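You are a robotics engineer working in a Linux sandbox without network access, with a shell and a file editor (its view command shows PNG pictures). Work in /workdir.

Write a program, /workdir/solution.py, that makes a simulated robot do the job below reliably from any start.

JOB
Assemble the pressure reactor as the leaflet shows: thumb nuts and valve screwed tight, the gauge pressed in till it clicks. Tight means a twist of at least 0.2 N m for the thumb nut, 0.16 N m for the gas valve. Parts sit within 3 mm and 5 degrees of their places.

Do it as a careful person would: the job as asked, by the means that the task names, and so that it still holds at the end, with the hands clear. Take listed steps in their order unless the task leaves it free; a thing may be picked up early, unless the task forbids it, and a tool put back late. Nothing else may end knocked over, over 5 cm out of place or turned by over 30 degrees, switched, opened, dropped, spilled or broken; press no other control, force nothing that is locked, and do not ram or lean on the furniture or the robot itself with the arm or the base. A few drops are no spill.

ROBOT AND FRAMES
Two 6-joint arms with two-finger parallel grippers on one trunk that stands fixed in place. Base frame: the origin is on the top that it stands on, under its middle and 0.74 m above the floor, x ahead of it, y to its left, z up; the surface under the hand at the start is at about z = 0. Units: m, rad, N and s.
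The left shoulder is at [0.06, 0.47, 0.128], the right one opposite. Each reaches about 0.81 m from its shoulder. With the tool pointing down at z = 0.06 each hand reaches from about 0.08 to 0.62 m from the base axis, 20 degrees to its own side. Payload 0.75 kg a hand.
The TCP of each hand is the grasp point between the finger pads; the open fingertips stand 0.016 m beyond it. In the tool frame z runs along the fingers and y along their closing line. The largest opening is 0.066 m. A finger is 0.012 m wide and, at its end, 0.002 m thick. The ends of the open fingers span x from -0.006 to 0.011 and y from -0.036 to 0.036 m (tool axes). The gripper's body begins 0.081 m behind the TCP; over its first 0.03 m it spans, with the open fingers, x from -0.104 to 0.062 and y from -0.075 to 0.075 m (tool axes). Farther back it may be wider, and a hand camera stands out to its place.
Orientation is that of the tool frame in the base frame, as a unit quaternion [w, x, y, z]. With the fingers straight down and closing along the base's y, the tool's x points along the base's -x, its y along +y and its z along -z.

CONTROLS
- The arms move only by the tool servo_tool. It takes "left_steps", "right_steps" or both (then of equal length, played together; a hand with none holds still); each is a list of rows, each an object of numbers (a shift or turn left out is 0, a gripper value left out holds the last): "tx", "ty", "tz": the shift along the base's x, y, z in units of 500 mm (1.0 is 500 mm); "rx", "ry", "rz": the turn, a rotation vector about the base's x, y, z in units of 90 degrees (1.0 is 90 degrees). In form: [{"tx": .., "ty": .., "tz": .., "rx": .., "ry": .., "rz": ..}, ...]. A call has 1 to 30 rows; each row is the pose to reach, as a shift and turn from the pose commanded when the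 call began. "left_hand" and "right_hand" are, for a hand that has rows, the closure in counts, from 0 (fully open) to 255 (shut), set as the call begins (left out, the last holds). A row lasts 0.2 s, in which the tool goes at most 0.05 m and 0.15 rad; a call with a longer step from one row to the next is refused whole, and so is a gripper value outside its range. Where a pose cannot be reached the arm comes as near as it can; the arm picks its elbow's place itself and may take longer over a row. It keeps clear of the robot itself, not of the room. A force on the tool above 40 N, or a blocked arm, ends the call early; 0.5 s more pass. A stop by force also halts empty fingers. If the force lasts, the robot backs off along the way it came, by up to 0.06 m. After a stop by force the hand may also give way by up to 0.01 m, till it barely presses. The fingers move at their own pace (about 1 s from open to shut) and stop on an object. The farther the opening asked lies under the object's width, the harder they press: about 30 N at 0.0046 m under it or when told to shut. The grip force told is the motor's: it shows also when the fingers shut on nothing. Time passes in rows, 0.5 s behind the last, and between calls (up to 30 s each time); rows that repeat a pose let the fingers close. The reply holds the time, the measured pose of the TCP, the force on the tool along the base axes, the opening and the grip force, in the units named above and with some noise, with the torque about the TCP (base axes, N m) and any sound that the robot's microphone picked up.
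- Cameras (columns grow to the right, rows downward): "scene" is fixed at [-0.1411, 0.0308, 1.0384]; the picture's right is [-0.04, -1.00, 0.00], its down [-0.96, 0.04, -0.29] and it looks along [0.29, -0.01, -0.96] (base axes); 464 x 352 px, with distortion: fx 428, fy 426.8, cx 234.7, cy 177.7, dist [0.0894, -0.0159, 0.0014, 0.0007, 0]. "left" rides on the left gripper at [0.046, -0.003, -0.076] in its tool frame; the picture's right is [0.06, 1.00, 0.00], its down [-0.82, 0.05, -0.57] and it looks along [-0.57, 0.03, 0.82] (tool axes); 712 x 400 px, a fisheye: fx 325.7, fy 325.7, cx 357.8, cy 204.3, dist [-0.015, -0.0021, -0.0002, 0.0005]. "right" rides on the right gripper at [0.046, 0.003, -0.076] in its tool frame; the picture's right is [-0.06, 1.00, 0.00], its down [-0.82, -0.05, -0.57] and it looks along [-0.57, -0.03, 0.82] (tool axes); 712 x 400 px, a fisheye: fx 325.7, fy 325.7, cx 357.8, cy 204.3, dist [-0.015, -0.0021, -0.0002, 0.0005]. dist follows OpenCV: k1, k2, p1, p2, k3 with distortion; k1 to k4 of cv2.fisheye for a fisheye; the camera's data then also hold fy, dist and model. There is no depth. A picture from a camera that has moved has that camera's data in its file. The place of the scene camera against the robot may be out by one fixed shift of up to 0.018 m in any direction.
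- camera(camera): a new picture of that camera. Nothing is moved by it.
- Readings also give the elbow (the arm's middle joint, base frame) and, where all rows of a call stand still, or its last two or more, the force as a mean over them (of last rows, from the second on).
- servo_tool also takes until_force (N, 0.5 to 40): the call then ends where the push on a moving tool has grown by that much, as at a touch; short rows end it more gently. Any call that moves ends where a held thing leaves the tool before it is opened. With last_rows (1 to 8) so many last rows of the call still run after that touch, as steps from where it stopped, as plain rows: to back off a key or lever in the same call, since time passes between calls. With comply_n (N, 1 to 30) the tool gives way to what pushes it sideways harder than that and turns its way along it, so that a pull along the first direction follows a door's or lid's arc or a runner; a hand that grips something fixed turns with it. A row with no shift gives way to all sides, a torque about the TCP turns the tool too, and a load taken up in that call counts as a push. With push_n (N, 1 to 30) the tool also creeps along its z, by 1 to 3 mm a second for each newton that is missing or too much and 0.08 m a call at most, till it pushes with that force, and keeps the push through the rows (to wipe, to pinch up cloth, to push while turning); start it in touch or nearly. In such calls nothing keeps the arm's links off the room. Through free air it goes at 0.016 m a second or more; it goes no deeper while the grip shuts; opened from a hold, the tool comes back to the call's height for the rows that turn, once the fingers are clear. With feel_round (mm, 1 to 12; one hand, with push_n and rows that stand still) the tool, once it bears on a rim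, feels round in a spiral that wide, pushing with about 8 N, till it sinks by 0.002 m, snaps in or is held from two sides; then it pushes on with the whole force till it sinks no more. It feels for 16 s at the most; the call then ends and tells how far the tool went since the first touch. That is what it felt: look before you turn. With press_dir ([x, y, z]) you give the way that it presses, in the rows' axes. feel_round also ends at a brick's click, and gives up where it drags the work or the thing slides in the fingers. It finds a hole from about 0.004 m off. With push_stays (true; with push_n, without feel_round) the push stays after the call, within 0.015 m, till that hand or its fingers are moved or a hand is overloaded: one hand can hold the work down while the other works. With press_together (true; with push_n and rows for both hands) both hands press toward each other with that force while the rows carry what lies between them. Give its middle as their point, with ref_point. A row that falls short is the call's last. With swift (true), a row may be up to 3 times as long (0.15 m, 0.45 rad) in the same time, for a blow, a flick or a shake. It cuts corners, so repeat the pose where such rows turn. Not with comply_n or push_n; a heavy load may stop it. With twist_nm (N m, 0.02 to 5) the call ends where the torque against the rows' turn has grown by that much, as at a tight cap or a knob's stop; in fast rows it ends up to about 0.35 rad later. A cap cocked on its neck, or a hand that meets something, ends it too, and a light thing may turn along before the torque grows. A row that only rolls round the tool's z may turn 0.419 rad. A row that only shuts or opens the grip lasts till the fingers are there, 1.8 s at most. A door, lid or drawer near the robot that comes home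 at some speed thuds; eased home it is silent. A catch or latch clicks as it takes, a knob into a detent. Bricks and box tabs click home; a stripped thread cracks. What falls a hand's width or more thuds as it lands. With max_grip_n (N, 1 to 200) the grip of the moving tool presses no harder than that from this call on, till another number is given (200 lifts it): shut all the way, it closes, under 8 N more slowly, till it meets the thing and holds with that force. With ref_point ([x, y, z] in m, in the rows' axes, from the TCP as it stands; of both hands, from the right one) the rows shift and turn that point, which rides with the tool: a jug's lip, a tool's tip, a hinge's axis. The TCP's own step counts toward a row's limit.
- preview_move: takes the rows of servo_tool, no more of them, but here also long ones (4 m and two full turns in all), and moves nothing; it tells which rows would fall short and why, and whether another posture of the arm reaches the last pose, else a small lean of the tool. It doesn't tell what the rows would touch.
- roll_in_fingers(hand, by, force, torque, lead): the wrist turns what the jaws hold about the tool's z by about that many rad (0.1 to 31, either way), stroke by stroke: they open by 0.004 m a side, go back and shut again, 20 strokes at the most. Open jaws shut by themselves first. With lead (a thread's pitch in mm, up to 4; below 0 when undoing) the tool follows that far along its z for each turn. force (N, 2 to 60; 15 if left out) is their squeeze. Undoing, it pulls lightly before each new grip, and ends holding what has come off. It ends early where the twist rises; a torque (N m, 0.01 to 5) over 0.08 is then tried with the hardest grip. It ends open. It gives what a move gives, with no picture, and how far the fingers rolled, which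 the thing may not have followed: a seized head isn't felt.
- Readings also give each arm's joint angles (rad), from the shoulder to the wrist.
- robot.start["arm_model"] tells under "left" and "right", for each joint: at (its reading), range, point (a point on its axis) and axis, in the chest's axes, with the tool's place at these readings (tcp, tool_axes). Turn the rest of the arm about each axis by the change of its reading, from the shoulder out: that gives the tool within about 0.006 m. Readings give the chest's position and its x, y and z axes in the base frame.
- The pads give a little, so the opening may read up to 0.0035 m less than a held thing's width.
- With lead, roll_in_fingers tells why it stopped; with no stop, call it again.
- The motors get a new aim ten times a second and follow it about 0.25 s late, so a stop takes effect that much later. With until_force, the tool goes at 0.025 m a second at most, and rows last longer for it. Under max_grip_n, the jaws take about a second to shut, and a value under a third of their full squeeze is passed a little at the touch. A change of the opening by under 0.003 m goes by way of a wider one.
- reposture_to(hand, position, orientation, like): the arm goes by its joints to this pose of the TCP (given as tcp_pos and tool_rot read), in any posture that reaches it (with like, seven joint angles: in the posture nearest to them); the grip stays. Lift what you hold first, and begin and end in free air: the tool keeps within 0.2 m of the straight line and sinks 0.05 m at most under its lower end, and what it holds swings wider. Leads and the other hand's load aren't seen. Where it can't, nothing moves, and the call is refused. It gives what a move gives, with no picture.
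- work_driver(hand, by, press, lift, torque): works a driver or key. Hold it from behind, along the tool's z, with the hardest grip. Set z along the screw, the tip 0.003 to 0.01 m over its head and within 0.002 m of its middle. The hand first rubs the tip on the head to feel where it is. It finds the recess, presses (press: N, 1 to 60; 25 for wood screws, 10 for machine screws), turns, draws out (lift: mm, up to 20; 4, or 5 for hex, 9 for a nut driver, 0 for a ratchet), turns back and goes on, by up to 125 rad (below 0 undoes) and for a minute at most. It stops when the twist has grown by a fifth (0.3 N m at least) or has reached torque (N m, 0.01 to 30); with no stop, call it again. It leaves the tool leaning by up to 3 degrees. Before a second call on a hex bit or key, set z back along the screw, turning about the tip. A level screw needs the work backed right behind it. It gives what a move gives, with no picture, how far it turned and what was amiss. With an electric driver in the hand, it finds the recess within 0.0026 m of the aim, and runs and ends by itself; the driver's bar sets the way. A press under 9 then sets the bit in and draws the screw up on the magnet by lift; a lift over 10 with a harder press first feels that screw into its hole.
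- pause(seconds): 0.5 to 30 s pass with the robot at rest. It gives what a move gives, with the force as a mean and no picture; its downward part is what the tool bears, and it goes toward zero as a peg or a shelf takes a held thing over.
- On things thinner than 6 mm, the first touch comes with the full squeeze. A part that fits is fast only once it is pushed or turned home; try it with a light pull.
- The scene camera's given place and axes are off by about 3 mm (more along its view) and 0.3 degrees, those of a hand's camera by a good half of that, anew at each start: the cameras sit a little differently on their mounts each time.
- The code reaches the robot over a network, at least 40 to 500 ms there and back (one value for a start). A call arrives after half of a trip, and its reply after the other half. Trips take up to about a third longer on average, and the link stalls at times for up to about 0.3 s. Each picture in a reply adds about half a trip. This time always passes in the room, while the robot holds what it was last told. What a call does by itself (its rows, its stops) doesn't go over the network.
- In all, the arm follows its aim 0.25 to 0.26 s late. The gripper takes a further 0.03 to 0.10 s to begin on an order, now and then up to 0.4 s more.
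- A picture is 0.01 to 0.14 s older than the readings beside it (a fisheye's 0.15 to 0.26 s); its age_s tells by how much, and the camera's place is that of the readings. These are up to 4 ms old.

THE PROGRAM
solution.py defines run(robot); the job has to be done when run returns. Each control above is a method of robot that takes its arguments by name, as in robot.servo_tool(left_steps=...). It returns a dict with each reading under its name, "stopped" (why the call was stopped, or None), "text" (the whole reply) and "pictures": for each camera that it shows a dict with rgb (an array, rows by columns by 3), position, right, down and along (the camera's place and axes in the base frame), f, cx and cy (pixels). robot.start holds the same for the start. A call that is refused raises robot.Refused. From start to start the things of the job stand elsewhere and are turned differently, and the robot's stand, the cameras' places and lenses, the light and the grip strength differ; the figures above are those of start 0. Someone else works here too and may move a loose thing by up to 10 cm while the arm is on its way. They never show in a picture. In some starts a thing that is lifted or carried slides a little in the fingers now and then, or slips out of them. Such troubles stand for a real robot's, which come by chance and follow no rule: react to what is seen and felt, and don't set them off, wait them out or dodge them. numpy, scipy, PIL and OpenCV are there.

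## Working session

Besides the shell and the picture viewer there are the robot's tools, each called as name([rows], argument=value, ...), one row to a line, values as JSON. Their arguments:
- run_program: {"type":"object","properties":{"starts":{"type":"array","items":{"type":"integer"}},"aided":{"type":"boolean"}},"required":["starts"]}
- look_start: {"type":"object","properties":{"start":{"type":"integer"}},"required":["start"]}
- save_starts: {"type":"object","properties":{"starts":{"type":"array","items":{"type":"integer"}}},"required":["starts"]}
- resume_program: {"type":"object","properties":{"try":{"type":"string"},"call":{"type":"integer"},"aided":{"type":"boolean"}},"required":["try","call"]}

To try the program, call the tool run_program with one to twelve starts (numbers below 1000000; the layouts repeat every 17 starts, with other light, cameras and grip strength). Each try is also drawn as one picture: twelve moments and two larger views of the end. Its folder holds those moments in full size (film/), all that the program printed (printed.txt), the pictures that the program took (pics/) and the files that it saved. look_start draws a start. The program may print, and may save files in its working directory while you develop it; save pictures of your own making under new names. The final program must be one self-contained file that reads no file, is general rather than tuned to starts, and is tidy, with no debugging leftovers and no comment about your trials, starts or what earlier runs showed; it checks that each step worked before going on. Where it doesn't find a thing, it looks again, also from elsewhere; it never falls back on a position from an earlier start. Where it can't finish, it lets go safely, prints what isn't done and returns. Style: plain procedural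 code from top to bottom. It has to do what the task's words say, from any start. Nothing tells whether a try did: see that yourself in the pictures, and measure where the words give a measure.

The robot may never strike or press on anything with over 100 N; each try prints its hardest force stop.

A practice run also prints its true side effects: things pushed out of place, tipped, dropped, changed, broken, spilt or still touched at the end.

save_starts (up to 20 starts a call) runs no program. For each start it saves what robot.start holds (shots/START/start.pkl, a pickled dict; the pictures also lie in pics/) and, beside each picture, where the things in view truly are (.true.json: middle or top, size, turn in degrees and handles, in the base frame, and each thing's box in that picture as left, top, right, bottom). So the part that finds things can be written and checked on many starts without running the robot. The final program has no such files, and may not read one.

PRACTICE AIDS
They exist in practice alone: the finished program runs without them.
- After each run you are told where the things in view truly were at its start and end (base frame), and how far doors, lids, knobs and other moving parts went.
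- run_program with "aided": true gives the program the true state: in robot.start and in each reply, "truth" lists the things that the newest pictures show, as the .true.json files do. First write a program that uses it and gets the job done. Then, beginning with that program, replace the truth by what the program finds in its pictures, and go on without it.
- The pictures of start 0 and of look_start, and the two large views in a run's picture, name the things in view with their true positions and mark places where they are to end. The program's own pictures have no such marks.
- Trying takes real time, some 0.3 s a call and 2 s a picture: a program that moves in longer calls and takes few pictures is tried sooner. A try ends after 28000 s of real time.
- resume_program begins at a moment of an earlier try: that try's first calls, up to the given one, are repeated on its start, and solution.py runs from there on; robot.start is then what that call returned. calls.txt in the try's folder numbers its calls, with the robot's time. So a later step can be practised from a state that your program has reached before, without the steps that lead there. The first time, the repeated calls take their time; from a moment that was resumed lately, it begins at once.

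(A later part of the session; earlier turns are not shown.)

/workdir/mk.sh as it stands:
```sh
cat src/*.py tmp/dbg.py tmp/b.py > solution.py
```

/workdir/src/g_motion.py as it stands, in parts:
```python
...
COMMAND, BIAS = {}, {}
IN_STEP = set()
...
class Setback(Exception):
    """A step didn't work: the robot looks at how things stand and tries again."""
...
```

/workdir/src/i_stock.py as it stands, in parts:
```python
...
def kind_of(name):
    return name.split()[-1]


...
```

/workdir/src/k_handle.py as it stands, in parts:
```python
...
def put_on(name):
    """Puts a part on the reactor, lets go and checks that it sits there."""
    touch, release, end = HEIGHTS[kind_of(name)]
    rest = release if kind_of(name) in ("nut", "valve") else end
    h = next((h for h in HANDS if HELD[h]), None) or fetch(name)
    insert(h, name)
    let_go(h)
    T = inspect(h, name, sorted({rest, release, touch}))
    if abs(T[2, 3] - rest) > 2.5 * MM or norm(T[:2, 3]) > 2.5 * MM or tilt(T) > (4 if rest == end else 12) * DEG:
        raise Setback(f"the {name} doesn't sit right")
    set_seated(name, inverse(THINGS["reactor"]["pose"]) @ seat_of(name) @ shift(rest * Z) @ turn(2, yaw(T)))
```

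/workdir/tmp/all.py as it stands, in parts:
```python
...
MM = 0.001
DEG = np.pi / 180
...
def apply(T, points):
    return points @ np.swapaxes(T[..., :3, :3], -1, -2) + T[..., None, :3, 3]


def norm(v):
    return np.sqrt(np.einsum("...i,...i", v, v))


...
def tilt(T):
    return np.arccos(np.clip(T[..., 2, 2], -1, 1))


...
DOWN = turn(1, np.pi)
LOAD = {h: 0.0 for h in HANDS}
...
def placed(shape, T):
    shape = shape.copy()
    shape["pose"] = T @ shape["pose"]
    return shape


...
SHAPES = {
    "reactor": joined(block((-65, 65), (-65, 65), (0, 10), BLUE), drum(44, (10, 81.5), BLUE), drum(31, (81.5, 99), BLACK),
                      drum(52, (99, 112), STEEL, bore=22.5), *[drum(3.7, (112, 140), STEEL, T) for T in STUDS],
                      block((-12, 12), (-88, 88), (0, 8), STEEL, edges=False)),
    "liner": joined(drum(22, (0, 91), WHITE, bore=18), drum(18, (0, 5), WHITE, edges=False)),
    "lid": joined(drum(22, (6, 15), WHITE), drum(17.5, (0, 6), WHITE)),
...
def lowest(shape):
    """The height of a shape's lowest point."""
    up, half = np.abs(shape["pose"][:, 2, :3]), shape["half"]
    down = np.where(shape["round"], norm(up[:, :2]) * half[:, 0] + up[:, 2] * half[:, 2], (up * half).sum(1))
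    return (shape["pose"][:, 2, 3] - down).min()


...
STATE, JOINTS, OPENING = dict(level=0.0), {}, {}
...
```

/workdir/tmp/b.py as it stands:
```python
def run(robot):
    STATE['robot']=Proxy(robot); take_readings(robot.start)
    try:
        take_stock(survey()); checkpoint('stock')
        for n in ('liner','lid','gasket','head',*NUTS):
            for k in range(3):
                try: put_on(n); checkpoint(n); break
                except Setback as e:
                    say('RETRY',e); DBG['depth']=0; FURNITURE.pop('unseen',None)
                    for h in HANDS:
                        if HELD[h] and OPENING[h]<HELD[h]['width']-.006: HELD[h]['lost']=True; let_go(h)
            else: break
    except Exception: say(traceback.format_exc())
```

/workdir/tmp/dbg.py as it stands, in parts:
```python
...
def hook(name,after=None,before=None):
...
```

```bash
cd /workdir && ls -l --time-style=full-iso runs/031_start120 | cut -c25-; ls -l --time-style=full-iso runs/031_start120/pics | grep png | awk '{print $7,$9}' | cut -c1-8,19- | tr '\n' ' '; for s in 121 123 124; do grep -E "MEASURE|INSPECT|SETBACK|Error|settle|glide" runs/031_start$s/log.txt | cut -c1-150 | head -20; done; head -50 runs/031_start120/calls.txt | cut -c1-100 | tail -8
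```

```text
     1589 1970-01-01 00:00:00.000000000 +0000 calls.txt
    11946 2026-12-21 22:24:21.299046384 +0000 ck.pkl
     4096 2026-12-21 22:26:12.799050227 +0000 film
  1389173 1970-01-01 00:00:00.000000000 +0000 film.png
   110390 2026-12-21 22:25:58.263049726 +0000 fits.pkl
     4219 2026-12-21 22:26:01.727049845 +0000 log.txt
     4096 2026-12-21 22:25:57.420226074 +0000 pics
        0 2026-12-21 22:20:57.099196675 +0000 printed.txt
    76514 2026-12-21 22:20:55.758373537 +0000 solution.py
 10827021 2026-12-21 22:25:57.487049699 +0000 views.pkl
00:00:00 000_left.png 00:00:00 000_right.png 00:00:00 000_scene.png 00:00:00 006_left.png 00:00:00 008_left.png 00:00:00 011_left.png 00:00:00 013_left.png 00:00:00 016_left.png 00:00:00 018_left.png 00:00:00 021_left.png 00:00:00 023_left.png 00:00:00 026_left.png 00:00:00 028_left.png 00:00:00 034_right.png 00:00:00 036_right.png 00:00:00 039_right.png 00:00:00 041_right.png 00:00:00 044_right.png 00:00:00 046_right.png 00:00:00 049_right.png 00:00:00 051_right.png 00:00:00 054_right.png 00:00:00 056_right.png 00:00:00 062_left.png 00:00:00 064_left.png 00:00:00 077_right.png 00:00:00 082_right.png 00:00:00 083_left.png 00:00:00 086_right.png 00:00:00 087_left.png 00:00:00 098_right.png 00:00:00 099_left.png 52 t135 c62   settle left 1 [-0.  -0.4 -0.7] [-0.1  0.2  0.1]  [-3.2, 0.9, -0.6]
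55 t139 c62   settle left 3 [ 0.8 -0.6  0. ] [ 0.1 -0.1 -0. ]  [-0.1, -0.9, -2.5]
57 t143 c62   glide left [-0.1  1.1 -1.3]  [0.6, -0.2, -3.3] 43.2 
59 t148 c62   settle left 1 [-0.  -0.1 -0.6] [0.3 0.  0.1] seat [ -0.    0.4 127.4] tilt 0.3 [2.2, -4.7, 0.6]
65 t170 c66 MEASURE liner seat [ -1.1   0.6 129.9] tilt 0.5
67 t174 c66   settle left 2 [-0.   0.6 -0.1] [0.  0.1 0.2] seat [ -0.1   0.6 119.9] tilt 0.1 [1.8, -2.6, -1.1]
69 t174 c66 MEASURE liner seat [ -0.1   1.1 122.6] tilt 0.7
74 t180 c66   settle left 5 [-1.  -1.3  2.5] [-0.1 -0.1 -0.1] seat [ -0.8  -1.4 117.5] tilt 0.2 [0.2, -0.3, -2.7]
75 t183 c66   glide left [-0.4  0.7  3.9] seat [ -0.    0.2 109.4] tilt 0.4 [2.5, -1.9, 0.8] 43.2 
76 t184 c66   glide left [-0.8 -0.4 -2.2] seat [ -1.1  -0.3 116.8] tilt 0.5 [0.3, 0.8, -2.7] 43.2 
77 t185 c67   settle left 1 [ 0.2  0.1 -0.1] [ 0.1 -0.   0.3] seat [ -0.2   0.5 114.9] tilt 0.1 [-2.2, 4.0, -3.3]
78 t187 c67   glide left [ 0.2  0.3 -3.3] seat [ -0.2   0.8 102.2] tilt 0.1 [0.9, -1.6, 0.4] 43.2 
79 t190 c67   glide left [ 0.3  0.3 -0.7] seat [-0.3  0.7 54.3] tilt 0.1 [2.1, -2.5, 0.5] 43.2 
81 t194 c67   glide left [-0.   0.8 -1.6]  [0.0, -1.2, -3.6] 54.0 
83 t194 c67 INSPECT liner [-0.7 -2.9 32. ] tilt 2.1 yaw 0.3
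83 t194 c67 SETBACK in put_on the liner doesn't sit right
83 t194 c69 SETBACK in plan the liner can't be grasped where it is
83 t194 c70 SETBACK in plan the liner can't be grasped where it is
52 t127 c65   settle left 1 [-0.7 -0.8 -0.6] [ 0.1  0.2 -0.1]  [4.5, -5.5, 1.3]
54 t129 c65   settle left 2 [ 0.6 -0.7 -0.3] [-0.1  0.  -0.3]  [3.3, -4.3, -0.5]
56 t133 c65   glide left [-0.4  1.6 -2. ]  [-0.2, 0.8, -3.0] 42.5 
58 t140 c66   settle left 1 [-0.4 -1.4 -1. ] [0.3 0.2 0. ] seat [ -0.7  -0.9 127. ] tilt 0.4 [2.1, -5.5, 1.8]
64 t161 c69 MEASURE liner seat [ -0.8   0.1 128.4] tilt 0.4
65 t164 c69   settle left 1 [ 0.5 -0.   0.7] [-0.2 -0.1  0. ] seat [  0.7  -0.3 120.7] tilt 0.2 [1.3, -1.0, 0.2]
67 t164 c70 MEASURE liner seat [  0.6  -0.1 122.4] tilt 0.6
72 t169 c70   settle left 5 [ 0.8 -0.8 -0.4] [ 0.  -0.2 -0.1] seat [  1.1  -0.7 114.6] tilt 0.2 [-1.2, 2.8, -2.2]
73 t171 c70   glide left [ 0.4 -0.5  0.9] seat [  0.7  -0.3 106.5] tilt 0.3 [1.3, -2.1, 0.1] 42.5 
74 t174 c70   glide left [-0.8 -0.   0.5] seat [ 0.5 -0.5 55.5] tilt 0.3 [0.8, -1.0, 0.4] 42.5 
76 t176 c70   glide left [ 0.2 -0.5 -2.7]  [-0.2, 0.7, -2.3] 53.7 
78 t176 c71 INSPECT liner [-0.8  5.2 31.8] tilt 3.5 yaw 3.9
78 t176 c71 SETBACK in put_on the liner doesn't sit right
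78 t176 c72 SETBACK in plan the liner can't be grasped where it is
78 t176 c74 SETBACK in plan the liner can't be grasped where it is
53 t141 c63   settle left 1 [ 0.   0.9 -1.7] [-0.1  0.4 -0.1]  [4.9, -3.6, 0.5]
54 t142 c63   settle left 1 [-0.5 -0.7  0.9] [-0.1  0.2 -0.3]  [0.7, -1.5, 1.8]
56 t146 c63   glide left [-0.7  0.9 -2.7]  [-0.4, -0.4, -3.9] 42.6 
59 t156 c63   settle left 2 [-0.2  0.4 -2.3] [0.4 0.2 0.1] seat [ -0.5   0.9 125.7] tilt 0.4 [-0.6, -0.2, -4.4]
66 t177 c66 MEASURE liner seat [  1.2   0.8 132.1] tilt 0.5
67 t180 c66   settle left 1 [-0.1 -0.3  0.1] [-0.1 -0.1 -0.2] seat [  0.1  -0.5 120.1] tilt 0.2 [3.8, -5.8, 1.0]
69 t180 c67 MEASURE liner seat [  0.1  -0.8 119.6] tilt 1.5
71 t183 c67   settle left 2 [-0.4  0.   0.1] [-0.   0.1 -0.1] seat [ -0.5  -0.  115.1] tilt 0.1 [-3.2, 4.6, -2.8]
72 t185 c67   glide left [ 0.2 -0.9 -3.6] seat [ -0.2  -0.3 101.9] tilt 0.4 [0.5, -2.9, 1.1] 42.6 
73 t188 c67   glide left [-0.6  0.1  4.6] seat [-0.6 -0.9 59.6] tilt 0.4 [-1.1, 2.0, 3.8] 42.6 
74 t192 c67   glide left [ 1.4  0.7 -1.8] seat [  0.1   0.9 117.2] tilt 0.7 [-3.9, 5.2, -3.9] 42.6 
76 t194 c67   settle left 2 [-0.  -0.1 -0.9] [0.  0.1 0. ] seat [ -0.5   0.3 114.1] tilt 0.1 [4.7, -6.6, 1.1]
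77 t196 c67   glide left [-0.5 -0.1  1.9] seat [ -0.7  -0.  107.4] tilt 0.2 [4.2, -7.9, 1.4] 42.6 
78 t200 c67   glide left [-0.5  0.   1.8] seat [-0.9 -1.  56.8] tilt 0.4 [1.4, -1.3, 0.6] 42.6 
80 t203 c67   glide left [-0.2  0.  -1.1]  [-0.2, -0.2, -2.3] 53.5 
82 t203 c68 INSPECT liner [ 0.7  3.8 31.9] tilt 2.7 yaw -144.2
82 t203 c68 SETBACK in put_on the liner doesn't sit right
82 t203 c70 SETBACK in plan the liner can't be grasped where it is
82 t203 c72 SETBACK in plan the liner can't be grasped where it is
43 76.3 s camera
44 79.3 s servo_tool
45 79.5 s camera
46 115.6 s servo_tool
47 117.3 s servo_tool
48 122.0 s servo_tool
49 122.1 s camera
50 127.7 s servo_tool
```

```bash
cd /workdir && python3 - <<'E'
s=open('/workdir/src/k_handle.py').read()
old=s[s.index("    if abs(T[2, 3] - rest) > 2.5"):s.index("        raise Setback(f\"the {name} doesn't sit right")]
s=s.replace(old,'''    crown = -lowest(placed(SHAPES[kind_of(name)], DOWN)) * Z
    miss = apply(T, crown[None])[0] - crown - rest * Z
    if abs(miss[2]) > 2.5 * MM or (rest == end and (norm(miss[:2]) > 3 * MM or tilt(T) > 5 * DEG)) or tilt(T) > 15 * DEG:
''')
open('/workdir/src/k_handle.py','w').write(s)
E
cat >> tmp/dbg.py <<'E'
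MV=open('mov.pkl','wb')
def _s0(h,aims,**k): DBG['s0']=(JOINTS[h],COMMAND[h],BIAS[h],h in IN_STEP)
def _s1(r,h,aims,**k):
    R=STATE['reply']; pickle.dump(dict(n=DBG['n'],h=h,q0=DBG['s0'][0],c0=DBG['s0'][1],bias=DBG['s0'][2],instep=DBG['s0'][3],aims=np.array(aims),q=JOINTS[h],ok=r,load=LOAD[h],opt=k,force=R[h+'_contact_force'],torque=R[h+'_wrist_torque'],t=R['time'],touching=DBG.get('touching')),MV); MV.flush()
hook('send',_s1,_s0)
hook('drive',None,lambda h,p,touching=False,**k:DBG.update(touching=touching))
E
sh mk.sh
```

```text
(no output)
```

run_program(starts=[120,121,122,125])

```text
start 120: the program ran to its end; ended at 620 s after 340 calls; force stops 0; side effects: none; picture: runs/032_start120/film.png
truly, at the start (base frame, m): white liner middle [0.365, 0.25, 0.046], turned 63.0 degrees; liner lid middle [0.244, 0.348, 0.008], turned 44.0 degrees; red gasket middle [0.109, 0.204, 0.029], turned -83.0 degrees; reactor head middle [0.219, 0.216, 0.041], turned -83.0 degrees; thumb nut middle [0.373, -0.093, 0.016], turned -71.0 degrees; thumb nut middle [0.076, -0.29, 0.016], turned 150.0 degrees; thumb nut middle [0.255, -0.22, 0.028], turned 149.0 degrees; thumb nut middle [0.136, 0.022, 0.016], turned -170.0 degrees; gas valve middle [0.331, -0.211, 0.03], turned 162.0 degrees; pressure gauge middle [0.193, -0.283, 0.038], turned -22.0 degrees; leaflet middle [0.505, -0.022, 0.133], turned -91.0 degrees; parts board middle [0.18, -0.202, 0.012], turned -66.0 degrees; parts board middle [0.174, 0.211, 0.016], turned -83.0 degrees; green sample tube middle [0.309, -0.515, 0.101], turned -90.0 degrees; red sample tube middle [0.361, -0.515, 0.101], turned -90.0 degrees; yellow sample tube middle [0.257, -0.515, 0.101], turned -90.0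 degrees
truly, at the end (base frame, m): reactor head middle [0.285, -0.009, 0.139], turned 90.0 degrees; thumb nut middle [0.373, -0.093, 0.016], turned -71.0 degrees; thumb nut middle [0.076, -0.29, 0.016], turned 150.0 degrees; thumb nut middle [0.255, -0.22, 0.028], turned 149.0 degrees; thumb nut middle [0.136, 0.022, 0.016], turned -170.0 degrees; gas valve middle [0.331, -0.211, 0.03], turned 162.0 degrees; pressure gauge middle [0.193, -0.283, 0.038], turned -22.0 degrees; parts board middle [0.174, 0.211, 0.016], turned -83.0 degrees; leaflet middle [0.505, -0.022, 0.133], turned -91.0 degrees; parts board middle [0.18, -0.202, 0.012], turned -66.0 degrees

start 121: the program ran to its end; ended at 948 s after 505 calls; force stops 0; side effects: none; picture: runs/032_start121/film.png
truly, at the start (base frame, m): white liner middle [0.395, 0.383, 0.046], turned 78.0 degrees; liner lid middle [0.259, 0.453, 0.008], turned -63.0 degrees; red gasket middle [0.137, 0.251, 0.029], turned -76.0 degrees; reactor head middle [0.244, 0.278, 0.041], turned -76.0 degrees; thumb nut middle [0.389, 0.154, 0.016], turned 154.0 degrees; thumb nut middle [0.186, 0.046, 0.016], turned -145.0 degrees; thumb nut middle [0.336, 0.009, 0.016], turned -149.0 degrees; thumb nut middle [0.09, -0.012, 0.016], turned -80.0 degrees; gas valve middle [0.332, -0.201, 0.042], turned 20.0 degrees; pressure gauge middle [0.25, 0.012, 0.038], turned -17.0 degrees; green sample tube middle [0.309, -0.415, 0.101], turned -90.0 degrees; yellow sample tube middle [0.257, -0.415, 0.101], turned -90.0 degrees; red sample tube middle [0.361, -0.415, 0.101], turned -90.0 degrees; blue sample tube middle [0.413, -0.415, 0.101], turned -90.0 degrees; parts board middle [0.2, 0.267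, 0.016], turned -76.0 degrees; tube holder middle [0.335, -0.415, 0.026], turned -90.0 degrees
truly, at the end (base frame, m): reactor head middle [0.284, 0.089, 0.139], turned -90.0 degrees; thumb nut middle [0.314, 0.119, 0.15], turned 131.0 degrees; thumb nut middle [0.314, 0.061, 0.15], turned -159.0 degrees; thumb nut middle [0.256, 0.119, 0.15], turned 155.0 degrees; thumb nut middle [0.256, 0.061, 0.15], turned 35.0 degrees; gas valve middle [0.332, -0.201, 0.042], turned 20.0 degrees; pressure gauge middle [0.25, 0.012, 0.038], turned -17.0 degrees; parts board middle [0.2, 0.267, 0.016], turned -76.0 degrees; leaflet middle [0.521, -0.03, 0.133], turned -91.0 degrees; parts board middle [0.286, -0.149, 0.012], turned -86.0 degrees

start 122: the program ran to its end; ended at 487 s after 235 calls; force stops 0; side effects: none; picture: runs/032_start122/film.png
truly, at the start (base frame, m): white liner middle [0.225, 0.3, 0.046], turned -64.0 degrees; liner lid middle [0.454, 0.258, 0.008], turned -37.0 degrees; red gasket middle [0.25, 0.14, 0.029], turned -90.0 degrees; reactor head middle [0.36, 0.14, 0.041], turned -90.0 degrees; thumb nut middle [0.22, 0.043, 0.016], turned 39.0 degrees; thumb nut middle [0.29, -0.361, 0.028], turned 62.0 degrees; thumb nut middle [0.141, -0.126, 0.016], turned 29.0 degrees; thumb nut middle [0.455, -0.332, 0.016], turned -164.0 degrees; gas valve middle [0.125, -0.211, 0.02], turned 146.0 degrees; pressure gauge middle [0.385, -0.247, 0.038], turned 22.0 degrees; parts board middle [0.315, 0.14, 0.016], turned -90.0 degrees; leaflet middle [0.584, -0.14, 0.133], turned -90.0 degrees; parts board middle [0.249, -0.28, 0.012], turned -114.0 degrees
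truly, at the end (base frame, m): reactor head middle [0.335, -0.059, 0.139], turned 180.0 degrees; thumb nut middle [0.22, 0.043, 0.016], turned 39.0 degrees; thumb nut middle [0.342, 0.061, 0.016], turned -37.0 degrees; thumb nut middle [0.141, -0.126, 0.016], turned 29.0 degrees; thumb nut middle [0.455, -0.332, 0.016], turned -164.0 degrees; gas valve middle [0.125, -0.21, 0.02], turned 146.0 degrees; pressure gauge middle [0.385, -0.247, 0.038], turned 22.0 degrees; parts board middle [0.315, 0.14, 0.016], turned -90.0 degrees; leaflet middle [0.584, -0.14, 0.133], turned -90.0 degrees; parts board middle [0.249, -0.28, 0.012], turned -114.0 degrees

start 125: the program ran to its end; ended at 349 s after 169 calls; force stops 0; side effects: none; picture: runs/032_start125/film.png
truly, at the start (base frame, m): white liner middle [0.413, 0.19, 0.046], turned -85.0 degrees; liner lid middle [0.093, -0.063, 0.008], turned -161.0 degrees; red gasket middle [0.149, 0.139, 0.029], turned -88.0 degrees; reactor head middle [0.259, 0.142, 0.041], turned -88.0 degrees; thumb nut middle [0.354, -0.014, 0.016], turned 145.0 degrees; thumb nut middle [0.06, -0.314, 0.016], turned -107.0 degrees; thumb nut middle [0.181, -0.138, 0.016], turned 18.0 degrees; thumb nut middle [0.147, -0.235, 0.028], turned -97.0 degrees; gas valve middle [0.129, -0.016, 0.03], turned 110.0 degrees; pressure gauge middle [0.065, -0.209, 0.038], turned -131.0 degrees; leaflet middle [0.484, -0.14, 0.133], turned -90.0 degrees; parts board middle [0.214, 0.141, 0.016], turned -88.0 degrees; parts board middle [0.227, -0.214, 0.012], turned -86.0 degrees
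truly, at the end (base frame, m): white liner middle [0.236, -0.06, 0.078], turned -147.0 degrees; liner lid middle [0.235, -0.06, 0.125], turned -164.0 degrees; red gasket middle [0.236, -0.06, 0.115], turned -110.0 degrees; reactor head middle [0.259, 0.142, 0.041], turned -88.0 degrees; thumb nut middle [0.354, -0.014, 0.016], turned 145.0 degrees; thumb nut middle [0.06, -0.314, 0.016], turned -107.0 degrees; thumb nut middle [0.181, -0.138, 0.016], turned 18.0 degrees; thumb nut middle [0.147, -0.235, 0.028], turned -97.0 degrees; gas valve middle [0.129, -0.016, 0.03], turned 110.0 degrees; pressure gauge middle [0.065, -0.209, 0.038], turned -131.0 degrees; parts board middle [0.227, -0.214, 0.012], turned -86.0 degrees; parts board middle [0.214, 0.141, 0.016], turned -88.0 degrees; leaflet middle [0.484, -0.14, 0.133], turned -90.0 degrees
```

```bash
cd /workdir; ls -l --time-style=full-iso runs/032*/log.txt | cut -c25-; for s in 120 121 122 125; do echo == $s; grep -E "PLAN|INSPECT|SETBACK|Error|CHECK|TEXT" runs/032_start$s/log.txt | cut -c1-130; done
```

```text
 25214 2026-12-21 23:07:05.223134748 +0000 runs/032_start120/log.txt
 36226 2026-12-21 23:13:05.795147175 +0000 runs/032_start121/log.txt
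 17230 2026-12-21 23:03:53.315128134 +0000 runs/032_start122/log.txt
 12310 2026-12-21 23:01:14.835122672 +0000 runs/032_start125/log.txt
== 120
45 t80 c67 CHECKPOINT stock
45 t80 c68 PLAN liner left w 44.0 open 60.0 slant 12 at [371.3 253.2  46.7] relay None
80 t185 c77 INSPECT liner [-0.3  3.6 32.2] tilt 2.6 yaw -87.9
80 t185 c77 CHECKPOINT liner
80 t185 c78 PLAN lid left w 44.0 open 60.0 slant 0 at [250.5 351.3   9.6] relay None
113 t255 c83 INSPECT lid [  0.3   0.5 116.9] tilt 2.4 yaw -161.9
113 t255 c83 CHECKPOINT lid
113 t255 c84 PLAN gasket left w 58.0 open 66.0 slant 0 at [115.2 206.7  29.2] relay None
142 t322 c94 INSPECT gasket [  0.1  -0.  112.5] tilt 1.0 yaw -15.8
142 t322 c94 CHECKPOINT gasket
142 t322 c96 PLAN head left w 52.0 open 66.0 slant 12 at [224.8 219.5  25.2] relay None
262 t502 c111 SETBACK in insert the head didn't go in
337 t607 c125 INSPECT head [ -1.7  -0.7 115.1] tilt 3.7 yaw -179.9
337 t607 c125 SETBACK in put_on the head doesn't sit right
337 t607 c127 PLAN head right w 52.0 open 66.0 slant 12 at [290.3  -7.9 136.5] relay None
340 t619 c127 SETBACK in pick the head isn't where it was
== 121
45 t84 c71 CHECKPOINT stock
45 t84 c72 PLAN liner left w 44.0 open 60.0 slant 0 at [401.4 379.2  46. ] relay None
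128 t258 c85 INSPECT liner [ 2.2  3.4 31.7] tilt 2.7 yaw -84.3
128 t258 c85 CHECKPOINT liner
128 t258 c86 PLAN lid left w 44.0 open 60.0 slant 0 at [266.  450.2  10.2] relay None
165 t336 c94 INSPECT lid [ -0.6  -0.4 116.3] tilt 1.2 yaw -92.2
165 t336 c94 CHECKPOINT lid
165 t336 c95 PLAN gasket left w 58.0 open 66.0 slant 0 at [142.8 249.8  29.4] relay None
191 t394 c109 INSPECT gasket [ -0.3  -0.4 112.2] tilt 0.5 yaw -14.2
191 t394 c109 CHECKPOINT gasket
191 t394 c110 PLAN head left w 52.0 open 66.0 slant 0 at [249.4 275.7  24.8] relay None
201 t419 c111 TEXT servo_tool ['stopped in row 6 (left hand): the held thing left the tool; the commanded pose is now the measured
201 t422 c111 SETBACK in send the head slipped out
211 t444 c115 PLAN head left w 52.0 open 66.0 slant 0 at [250.6 276.1  25. ] relay None
241 t505 c129 INSPECT head [  0.   -0.6 116.4] tilt 0.7 yaw 1.2
241 t505 c129 CHECKPOINT head
241 t505 c130 PLAN first nut left w 25.2 open 41.2 slant 12 at [394.  150.6  26.6] relay None
272 t564 c136 INSPECT first nut [  0.5   1.1 134.3] tilt 0.9 yaw 30.8
272 t564 c136 CHECKPOINT first nut
272 t564 c137 PLAN second nut left w 25.2 open 41.2 slant 12 at [ 93.3 -14.6  24.5] relay None
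284 t596 c138 SETBACK in pick the nut slipped out
294 t619 c143 PLAN second nut right w 25.2 open 34.2 slant 48 at [126.2 -75.2  12.7] relay None
351 t704 c150 INSPECT second nut [  0.6   0.2 134.6] tilt 0.9 yaw 38.5
351 t704 c150 CHECKPOINT second nut
351 t704 c152 PLAN third nut left w 25.2 open 41.2 slant 12 at [190.2  43.   24.8] relay None
426 t828 c164 INSPECT third nut [  0.1  -0.1 134.2] tilt 2.1 yaw -31.3
426 t828 c164 CHECKPOINT third nut
426 t828 c165 PLAN fourth nut right w 25.2 open 41.2 slant 36 at [340.2   5.6  26. ] relay None
430 t840 c166 SETBACK in travel the right arm has no free way
430 t840 c167 PLAN fourth nut right w 25.2 open 41.2 slant 36 at [340.    4.2  25.7] relay None
505 t948 c178 INSPECT fourth nut [  0.3   0.6 134.5] tilt 1.6 yaw -89.3
505 t948 c178 CHECKPOINT fourth nut
== 122
45 t82 c71 CHECKPOINT stock
45 t82 c72 PLAN liner left w 44.0 open 60.0 slant 36 at [225.6 300.8  46.6] relay None
92 t197 c81 INSPECT liner [-1.4 -0.4 32.2] tilt 1.3 yaw -47.0
92 t197 c81 CHECKPOINT liner
92 t197 c82 PLAN lid left w 44.0 open 60.0 slant 24 at [455.  256.4  12. ] relay None
122 t253 c87 INSPECT lid [ -0.3  -0.7 114.8] tilt 1.4 yaw -33.4
122 t253 c87 CHECKPOINT lid
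122 t253 c87 PLAN gasket left w 58.0 open 66.0 slant 24 at [249.1 140.6  30.8] relay None
158 t318 c92 INSPECT gasket [ -0.6   0.1 112.1] tilt 0.8 yaw 143.8
158 t318 c92 CHECKPOINT gasket
158 t318 c93 PLAN head left w 52.0 open 66.0 slant 24 at [359.  139.   26.3] relay None
193 t389 c100 INSPECT head [ -0.8  -0.3 118.5] tilt 2.4 yaw -90.1
193 t389 c100 CHECKPOINT head
193 t389 c101 PLAN first nut right w 25.2 open 41.2 slant 12 at [ 285.1 -364.2   37.7] relay None
209 t427 c112 SETBACK in measure the reactor doesn't show well enough
227 t462 c122 TEXT servo_tool ['heard: thud']
229 t464 c123 SETBACK in inspect the first nut doesn't show on its seat
234 t487 c124 SETBACK in send servo_tool was refused: row 3 steps farther than a row can; nothing moved
== 125
45 t85 c70 CHECKPOINT stock
45 t85 c70 PLAN liner left w 44.0 open 60.0 slant 24 at [410.7 190.4  46.2] relay None
78 t187 c80 INSPECT liner [-2.  -0.4 31.8] tilt 1.7 yaw -42.2
78 t187 c81 CHECKPOINT liner
78 t187 c81 PLAN lid right w 44.0 open 60.0 slant 12 at [ 90.8 -62.4   8.9] relay None
110 t258 c91 INSPECT lid [  0.1  -1.1 116.6] tilt 2.1 yaw 0.5
110 t258 c91 CHECKPOINT lid
110 t258 c92 PLAN gasket left w 58.0 open 66.0 slant 12 at [146.9 138.4  28.7] relay None
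169 t348 c103 INSPECT gasket [  0.5   0.3 112.9] tilt 1.4 yaw -14.5
169 t348 c103 CHECKPOINT gasket
169 t348 c104 PLAN head left w 52.0 open 66.0 slant 12 at [257.1 142.   24.4] relay None
169 t348 c106 SETBACK in travel the right arm has no free way
169 t348 c107 PLAN head left w 52.0 open 66.0 slant 12 at [257.1 142.   24.4] relay None
169 t348 c109 SETBACK in travel the right arm has no free way
169 t348 c110 PLAN head left w 52.0 open 66.0 slant 12 at [257.1 142.   24.4] relay None
169 t348 c111 SETBACK in travel the right arm has no free way
```

```bash
cd /workdir && awk '$1>=150 && $1<=200' runs/032_start120/log.txt | cut -c1-170; echo; awk '$1>=205 && $1<=234' runs/032_start122/log.txt | cut -c1-170
```

```text
151 t347 c97   settle left 2 [-0.4  0.5  0.3] [ 0.1 -0.2 -0.1]  [-0.6, 1.9, 0.7]
152 t349 c97   grip left 51.6 52.0 33.1 True
153 t351 c97   glide left [-0.   0.7 -1.8]  [0.1, -0.2, -10.3] 51.6 
153 t351 c97 INSERT left head
155 t360 c97   travel left [289.5  -7.7 199.3] [-0.7 -0.2 -2.2]
156 t361 c97   settle left 1 [-0.3 -0.4 -0.2] [0.1 0.2 0.1] seat [ -0.4  -0.4 155.8] tilt 0.2 [3.7, -8.7, -4.9]
157 t366 c97   travel right [207.9 -95.  189.2] [-1.  -0.2 -2.3]
160 t376 c98   travel right [ 327.2 -123.9  191.8] [ 0.8 -0.5  0.3]
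162 t376 c99   fit#38 [49, 50, 51] reactor m0.50 n708 d[-0.8 -0.1 -0.8] r[-0.5 -0.1  0. ] e[1.9 1.8 1.8]
162 t376 c99   fit#39 [49, 50, 51] head m0.61 n659 d[-1.5 -0.8 -2.7] r[0.2 0.1 0.3] e[0.1 0.1 0.1]
162 t376 c100   fit#40 [49, 50, 51] reactor m0.43 n713 d[1.2 0.7 3.6] r[ 0.4 -0.1 -0.1] e[0.4 0.5 0.1] head m0.58 n618 d[0.4 0.3 2.8] r[ 0.2  0.1 -0. ] e[0.  0.  0.1]
162 t376 c100 MEASURE head seat [ -1.7  -1.3 156.5] tilt 0.4
163 t379 c100   settle left 1 [ 0.1 -0.4 -0.1] [-0.   0.   0.1] seat [  0.1  -0.4 147.9] tilt 0.0 [3.5, -8.7, -3.8]
165 t379 c100   fit#41 [52, 53] reactor m0.43 n328 d[-0.4 -0.6 -1.8] r[ 0.3 -0.4  0.3] e[2.2 2.2 2.2]
165 t379 c100   fit#42 [52, 53] head m0.73 n470 d[-0.1 -0.1 -0.7] r[ 0.3  0.1 -0.1] e[0.1 0.1 0.1]
165 t379 c101   fit#43 [52, 53] reactor m0.39 n325 d[0.6 0.4 0.7] r[-0.3  0.2 -0.3] e[0.5 0.9 0.2] head m0.66 n446 d[0.3 0.1 0.8] r[-0.2 -0.2  0. ] e[0.  0.  0.1]
165 t379 c101 MEASURE head seat [  0.8  -0.3 149.2] tilt 0.2
166 t382 c101   settle left 1 [-0.1  0.3 -0.7] [0.2 0.1 0.2] seat [ -0.2   0.4 142.3] tilt 0.2 [4.1, -9.4, -4.3]
167 t384 c101   glide left [-0.5  0.5  3.4] seat [ -0.5   0.4 136.9] tilt 0.2 [1.3, -5.2, -5.0] 51.6 
168 t385 c101   glide left [-1.   0.4 -3.8] seat [ -1.6   1.  143.2] tilt 0.2 [-3.7, 7.7, -9.0] 51.6 
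173 t390 c101   settle left 5 [ 1.6  0.3 -0. ] [-0.   0.1  0. ] seat [  1.1   0.6 142.9] tilt 0.1 [1.0, -2.5, -7.2]
174 t391 c101   glide left [0.4 0.5 3.5] seat [  0.2   0.6 137.1] tilt 0.5 [4.0, -8.5, -3.9] 51.6 
175 t393 c101   glide left [-0.4 -0.2 -3.8] seat [ -0.4   0.6 143.2] tilt 0.0 [-4.0, 7.3, -8.1] 51.6 
180 t397 c101   settle left 5 [ 0.2 -0.2 -2.1] [ 0.2  0.1 -0.1] seat [  0.2  -0.9 140.9] tilt 0.2 [-2.2, 7.4, -8.8]
181 t399 c101   glide left [-0.6 -0.4  3.4] seat [ -0.4  -1.3 136.9] tilt 0.4 [3.4, -7.1, -3.2] 51.6 
182 t400 c101   glide left [-0.2  0.5 -2.5] seat [ -0.5  -0.7 144.5] tilt 0.2 [-2.6, 8.1, -8.9] 51.6 
183 t401 c102   settle left 1 [-0.5 -0.8 -1.9] [ 0.3  0.1 -0.1] seat [ -0.5  -0.6 146. ] tilt 0.3 [-3.1, 7.3, -8.4]
185 t401 c102   fit#44 [54, 55] reactor m0.42 n323 d[-0.  -0.6 -1.4] r[ 0.4 -0.3  0.6] e[2.2 2.2 2.2]
185 t401 c102   fit#45 [54, 55] head m0.73 n444 d[-0.3 -0.4 -1. ] r[ 0.1 -0.  -0.1] e[0.1 0.1 0.1]
185 t401 c103   fit#46 [54, 55] reactor m0.38 n313 d[0.2 0.4 1.4] r[0.3 0.2 0. ] e[0.5 0.8 0.2] head m0.67 n443 d[0.2 0.  0.9] r[-0.2  0.1  0.1] e[0.  0.  0.1]
185 t401 c103 MEASURE head seat [ -0.6   1.  146. ] tilt 0.5
189 t406 c103   settle left 4 [-0.2  0.2 -0.8] [ 0.2  0.1 -0.1] seat [  0.3   1.  142.2] tilt 0.2 [-3.4, 7.5, -9.9]
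190 t408 c103   glide left [-0.6 -0.4  3.7] seat [  0.1   0.3 137.2] tilt 0.3 [3.3, -7.9, -4.7] 51.6 
191 t409 c103   glide left [-0.3 -0.5 -2.6] seat [ -0.2   0.1 144.4] tilt 0.1 [-2.9, 8.2, -9.0] 51.6 
193 t411 c103   settle left 2 [-0.3 -0.1  0.5] [ 0.1  0.1 -0.2] seat [ -1.4  -0.2 143.5] tilt 0.1 [3.0, -9.4, -3.3]
194 t413 c103   glide left [-0.4  0.6  4.8] seat [ -1.4   0.3 138.3] tilt 0.4 [4.2, -8.5, -3.0] 51.6 
195 t414 c103   glide left [-0.3  0.3 -2.9] seat [ -1.6   0.8 144.1] tilt 0.3 [-2.3, 7.9, -8.7] 51.6 
197 t416 c103   settle left 2 [-0.3  0.1  0.2] [-0.1  0.3  0.1] seat [  0.6  -0.6 143.1] tilt 0.4 [-0.2, 0.5, -8.7]
198 t418 c103   glide left [0.3 0.5 5.9] seat [  1.4  -0.3 139.4] tilt 0.4 [2.7, -8.1, -2.0] 51.6 
199 t419 c103   glide left [ 0.1  0.4 -0.6] seat [  1.7   0.1 146.4] tilt 0.5 [-3.3, 7.9, -8.9] 51.6 
200 t420 c103   settle left 1 [ 0.1  0.  -1. ] [-0.1  0.1  0.2] seat [  0.1   0.  147. ] tilt 0.1 [-2.9, 7.8, -9.2]

205 t420 c102   travel right [358.4 -30.4 215.9] [-0.9 -0.9 -2.5]
206 t421 c102   settle right 1 [ 0.7  0.7 -0.1] [-0.2  0.1  0.2] seat [  0.6   0.6 155.9] tilt 0.3 [4.1, 6.7, 1.7]
207 t427 c103   travel left [277.7 -23.9 205.7] [-2.1  2.   6.6]
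209 t427 c112   fit#49 [58, 59] reactor m0.32 n424 d[-2.5  1.3 -2.5] r[0.4 0.7 0.2] e[0.7 0.5 0.5]
209 t427 c112 SETBACK in measure the reactor doesn't show well enough
209 t427 c112 RETRY the reactor doesn't show well enough
209 t427 c112 PUT_ON first nut
209 t427 c112 INSERT right first nut
210 t438 c112   travel right [358.4 -28.8 216. ] [-0.1  0.4  0.3]
211 t439 c112   settle right 1 [ 0.9 -1.  -1.9] [-0.5  0.2 -0.2] seat [  0.8  -1.3 154. ] tilt 0.5 [4.3, 6.7, 1.0]
212 t440 c112   travel left [278.9 -24.9 200.4] [-0.   0.7  3.9]
214 t440 c120   fit#50 [60, 61] reactor m0.35 n485 d[-0.6 -0.4 -1. ] r[-0.4 -0.  -0. ] e[0.6 0.5 0.4]
214 t440 c120   fit#51 [60, 61] nut m0.53 n181 d[ 2.7  1.8 -3.4] r[ 0.5 -1.2  0.3] e[0.1 0.1 0.2]
214 t440 c121   fit#52 [60, 61] reactor m0.29 n487 d[-1.7  1.1  5.3] r[0.3 0.1 0.6] e[0.6 0.4 0.2] nut m0.56 n186 d[-3.  -2.6  5.1] r[ 0.3 -0.3 -0.3] e[0.1 0.1 0.2]
214 t440 c121 MEASURE first nut seat [  3.3  -3.1 151.5] tilt 1.4
216 t452 c121   settle right 2 [-0.2  0.5  0. ] [0.2 0.1 0. ] seat [ -0.2   0.6 148. ] tilt 0.2 [-3.5, -6.0, -3.2]
218 t452 c121   fit#53 [62, 63] reactor m0.40 n510 d[ 1.7  0.5 -2.4] r[ 0.  -0.5 -0.2] e[0.6 0.5 0.3]
218 t452 c122   fit#54 [62, 63] nut m0.56 n205 d[ 0.9  2.  -3.7] r[-0.5 -0.3  0.7] e[0.1 0.1 0.1]
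218 t452 c122   fit#55 [62, 63] reactor m0.36 n506 d[0.4 1.7 2.4] r[ 0.7 -0.4  0.2] e[0.5 0.4 0.2] nut m0.58 n189 d[-1.2 -1.5  2.5] r[ 1.   0.3 -1.1] e[0.1 0.1 0.2]
218 t452 c122 MEASURE first nut seat [ -0.5   0.9 146. ] tilt 0.9
223 t458 c122   settle right 5 [-1.1 -0.1  1.1] [-0.   0.1  0. ] seat [ -1.2  -0.2 144.1] tilt 0.1 [-0.8, 0.2, -2.6]
224 t460 c122   glide right [-0.  -0.4 -1.2] seat [ -0.   -0.3 132.3] tilt 0.2 [4.3, 6.6, 0.9] 24.9 
225 t461 c122   glide right [-0.1 -0.3 -0.7] seat [ -0.1  -0.6 132.3] tilt 0.2 [-0.6, 0.8, -3.0] 24.9 
227 t462 c122 TEXT servo_tool ['heard: thud']
227 t464 c122   glide right [-1.2 -0.  -0. ]  [-3.2, -5.7, -3.3] 36.5 
229 t464 c123   fit#56 [64, 65] reactor m0.38 n515 d[-2.2 -1.8  0.1] r[-0.2  0.8 -0.3] e[0.6 0.5 0.4]
229 t464 c123   fit#57 [64, 65] nut m0.08 n185 d[-0.3 -1.4 -0.3] r[-2.8 -0.4  0.5] e[0.4 0.2 0.2]
229 t464 c123   fit#58 [64, 65] nut m0.06 n181 d[ 0.9  0.2 -0.7] r[ 4.   0.4 -0.8] e[0.3 0.3 0.3]
229 t464 c123 SETBACK in inspect the first nut doesn't show on its seat
229 t464 c123 RETRY the first nut doesn't show on its seat
229 t464 c123 PUT_ON first nut
229 t464 c123 SEARCH first nut
231 t474 c124   travel left [171.4 309.6 269.9] [ 1.5 -0.4 -0.1]
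232 t479 c124   travel right [428.  -96.8 154.3] [-1.5 -1.2  1.6]
234 t487 c124 SETBACK in send servo_tool was refused: row 3 steps farther than a row can; nothing moved
234 t487 c124 RETRY servo_tool was refused: row 3 steps farther than a row can; nothing moved
```

```bash
cd /workdir && awk '$1>=305 && $1<=426' runs/032_start121/log.txt | grep -v "fit#" | cut -c1-130 | head -70;  awk '$1>=155' runs/032_start125/log.txt | grep travel
```

```text
305 t648 c144   settle right 1 [ 0.4 -1.6 -2.5] [ 0.1  0.4 -0.2] seat [  0.2  -1.6 153.4] tilt 0.4 [-0.1, 0.1, 0.2]
306 t652 c144   travel left [244.9 121.8 212.1] [ 0.6  1.8 -0.4]
308 t658 c144   travel left [320.9  73.2 215.3] [1.3 1.1 2.7]
310 t658 c146 MEASURE second nut seat [ -0.8  -2.4 149.8] tilt 3.8
313 t664 c146   settle right 3 [-0.8  1.2 -1.5] [0.1 0.  0.2] seat [ -0.9   1.3 146.5] tilt 0.1 [0.1, 4.4, -1.3]
315 t664 c148 MEASURE second nut seat [ -1.3   1.6 145.8] tilt 0.7
320 t670 c148   settle right 5 [ 0.2  0.2 -0.2] [0.1 0.1 0.2] seat [  0.1   0.3 142.8] tilt 0.1 [0.6, 0.8, -2.9]
321 t672 c148   glide right [ 1.  -1.6  4. ] seat [  0.9  -1.3 137.6] tilt 0.4 [-1.1, -0.9, 0.5] 24.8 
322 t674 c148   glide right [-1.5 -1.  -2.1] seat [ -0.5  -2.5 144.9] tilt 0.1 [0.5, 0.8, -2.9] 24.8 
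327 t678 c148   settle right 5 [-1.  -0.2 -2.7] [-0.3  0.   0.2] seat [ -1.4   0.  140.3] tilt 0.3 [-0.5, 1.6, -3.1]
328 t680 c148   glide right [0.5 0.  3.5] seat [  0.2   0.6 137.1] tilt 0.3 [-2.3, -1.5, 3.3] 24.7 
329 t681 c148   glide right [ 1.4  0.5 -3.3] seat [  1.6   0.8 143.6] tilt 0.4 [-0.4, 0.4, -2.2] 24.5 
333 t685 c148   settle right 4 [-0.1 -0.1 -1.1] [-0.1  0.2  0. ] seat [ -0.2  -0.9 141.8] tilt 0.2 [1.6, 5.3, -1.2]
334 t687 c148   glide right [-0.8 -0.6  4.2] seat [ -0.8  -1.  137.7] tilt 0.6 [0.0, 0.1, 2.4] 24.4 
335 t688 c148   glide right [-1.4 -1.2 -0.9] seat [ -2.2  -2.1 146.1] tilt 0.5 [0.3, 1.2, -3.1] 24.4 
338 t692 c148   settle right 3 [ 0.1 -0.8 -0.1] [ 0.1  0.1 -0. ] seat [  0.1  -0.7 147.9] tilt 0.1 [-0.9, -3.5, -1.4]
340 t692 c149 MEASURE second nut seat [ -0.5  -0.7 148.1] tilt 0.5
345 t698 c149   settle right 5 [-0.5  0.  -0.6] [-0.1 -0.   0.1] seat [  0.1   0.7 142.4] tilt 0.1 [0.8, 3.8, -1.5]
346 t700 c150   glide right [-0.8 -1.   2.1] seat [ -0.3  -0.1 135.6] tilt 0.3 [0.2, 0.4, 0.6] 24.6 
347 t701 c150   glide right [-0.4  0.4  1.5] seat [ -0.7   0.3 134.5] tilt 0.1 [-0.7, 3.4, 4.6] 24.6 
349 t704 c150   glide right [-0.3  0.3 -2.3]  [1.1, 3.9, -0.5] 35.6 
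351 t704 c150 INSPECT second nut [  0.6   0.2 134.6] tilt 0.9 yaw 38.5
351 t704 c150 CHECKPOINT second nut
351 t704 c150 PUT_ON third nut
351 t704 c152 PLAN third nut left w 25.2 open 41.2 slant 12 at [190.2  43.   24.8] relay None
351 t704 c152 PICK third nut
353 t716 c152   travel right [ 170.5 -310.   268.8] [ 0.5 -0.  -1.2]
356 t729 c152   travel left [165.4   2.3  79.1] [ 0.2 -0.7  0.9]
359 t737 c153   travel left [182.2  33.5  76.1] [ 0.9 -0.1 -2.1]
362 t740 c153   settle left 2 [ 0.9 -1.  -0.1] [ 0.2  0.  -0.1]  [-0.5, -0.4, -2.0]
366 t744 c153   settle left 4 [-0.7  1.2 -0.4] [ 0.4 -0.2 -0.1]  [0.1, -3.0, -0.9]
367 t746 c153   grip left 24.5 25.2 31.8 True
368 t748 c153   glide left [-1.6  0.4 -0.6]  [0.1, -0.3, -2.8] 24.5 
368 t748 c153 INSERT left third nut
369 t752 c153   travel left [316.9  57.4 206.2] [3.  0.7 1.6]
370 t753 c153   settle left 1 [ 0.2  0.9 -2.6] [0.2 0.1 0.1] seat [  0.1   1.1 153.4] tilt 0.2 [2.9, -5.5, 0.3]
371 t759 c155   travel right [318.  -40.8 235.8] [-0.7 -0.   3.8]
374 t770 c158   travel right [198.  -63.7 192.9] [ 0.7  1.3 -1.6]
376 t770 c160 MEASURE third nut seat [ -3.   -0.6 154.6] tilt 3.7
378 t774 c160   settle left 2 [ 0.3 -0.1  0.6] [-0.1  0.  -0. ] seat [  0.3  -0.2 148.6] tilt 0.1 [-0.7, 3.2, -1.4]
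380 t774 c161 MEASURE third nut seat [ -2.9  -2.3 146.3] tilt 6.7
385 t781 c161   settle left 5 [0.2 0.5 1.2] [-0.2 -0.   0. ] seat [  0.2   0.4 144.2] tilt 0.2 [-0.9, 1.6, -0.4]
386 t783 c161   glide left [ 0.9 -0.5  4.9] seat [  1.1  -0.8 138.4] tilt 0.5 [-0.6, -1.4, 12.3] 24.5 
387 t784 c161   glide left [-0.  -1.4 -3.6] seat [  0.9  -1.9 143.4] tilt 0.0 [-1.2, 3.2, -1.7] 24.5 
392 t789 c161   settle left 5 [1.3 0.4 1.4] [ 0.  -0.4  0.1] seat [  1.1   0.8 144.4] tilt 0.4 [1.2, -2.9, -1.9]
393 t791 c161   glide left [1.4 0.9 4.9] seat [  1.1   1.2 138.4] tilt 0.4 [2.3, -5.5, 4.5] 24.5 
394 t793 c161   glide left [-1.4 -0.8  1.4] seat [ -0.5   0.1 148.4] tilt 0.7 [-0.6, 0.8, -3.7] 24.5 
398 t796 c162   settle left 4 [-0.2  0.3  0.7] [0.1 0.  0.3] seat [ -0.2  -0.4 143.7] tilt 0.1 [-0.5, 0.3, -3.0]
399 t799 c162   glide left [-0.7 -0.5  3.7] seat [ -0.3  -1.6 137.2] tilt 0.7 [1.2, -6.6, 1.4] 24.5 
400 t800 c162   glide left [ 0.1 -0.3 -1. ] seat [ -0.2  -1.9 146. ] tilt 0.8 [0.4, 1.4, -2.3] 24.5 
401 t801 c162   settle left 1 [-0.6  0.5  0.9] [-0.3  0.  -0.3] seat [ -0.6   0.3 148.9] tilt 0.3 [-2.7, 5.2, -2.4]
403 t801 c163 MEASURE third nut seat [  1.4   2.7 149.6] tilt 4.8
406 t806 c163   settle left 3 [ 0.1 -0.2 -1.3] [ 0.1  0.1 -0.2] seat [  0.5   0.6 141.7] tilt 0.2 [1.4, -4.8, 0.2]
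407 t808 c163   glide left [0.9 1.8 5.3] seat [  1.7   2.3 138.8] tilt 0.6 [2.4, -6.1, 3.9] 24.5 
408 t809 c163   glide left [-0.6  1.1 -2.7] seat [  1.    3.6 144.3] tilt 0.3 [0.1, -0.4, -2.3] 24.5 
413 t814 c163   settle left 5 [ 0.9 -1.  -0.5] [-0.3 -0.1 -0.3] seat [ -0.1  -1.4 142.5] tilt 0.3 [0.3, 0.2, -2.7]
414 t816 c163   glide left [ 0.5 -0.1  3.2] seat [ -0.1  -0.5 136.8] tilt 0.8 [5.4, -6.6, 4.3] 24.5 
415 t818 c163   glide left [-0.8 -0.2  0.4] seat [ -1.   -0.8 147.4] tilt 0.8 [-0.7, 1.2, -2.5] 24.5 
420 t822 c163   settle left 5 [-0.1  0.6  0.3] [ 0.1 -0.1 -0.2] seat [  1.   -0.1 143.3] tilt 0.1 [1.7, -2.6, -1.8]
421 t824 c163   glide left [-0.7  1.3  0.5] seat [  0.3   0.7 134. ] tilt 0.2 [0.8, -1.1, 0.1] 24.6 
422 t825 c163   glide left [-0.1  0.2  1.1] seat [  0.2   0.8 134.1] tilt 0.1 [-0.3, -0.8, -1.6] 24.5 
424 t828 c163   glide left [0.2 0.5 1.4]  [-2.2, 5.7, -2.7] 35.8 
426 t828 c164 INSPECT third nut [  0.1  -0.1 134.2] tilt 2.1 yaw -31.3
426 t828 c164 CHECKPOINT third nut
426 t828 c164 PUT_ON fourth nut
426 t828 c165 PLAN fourth nut right w 25.2 open 41.2 slant 36 at [340.2   5.6  26. ] relay None
426 t828 c165 PICK fourth nut
169 t348 c106 SETBACK in travel the right arm has no free way
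169 t348 c109 SETBACK in travel the right arm has no free way
169 t348 c111 SETBACK in travel the right arm has no free way
```

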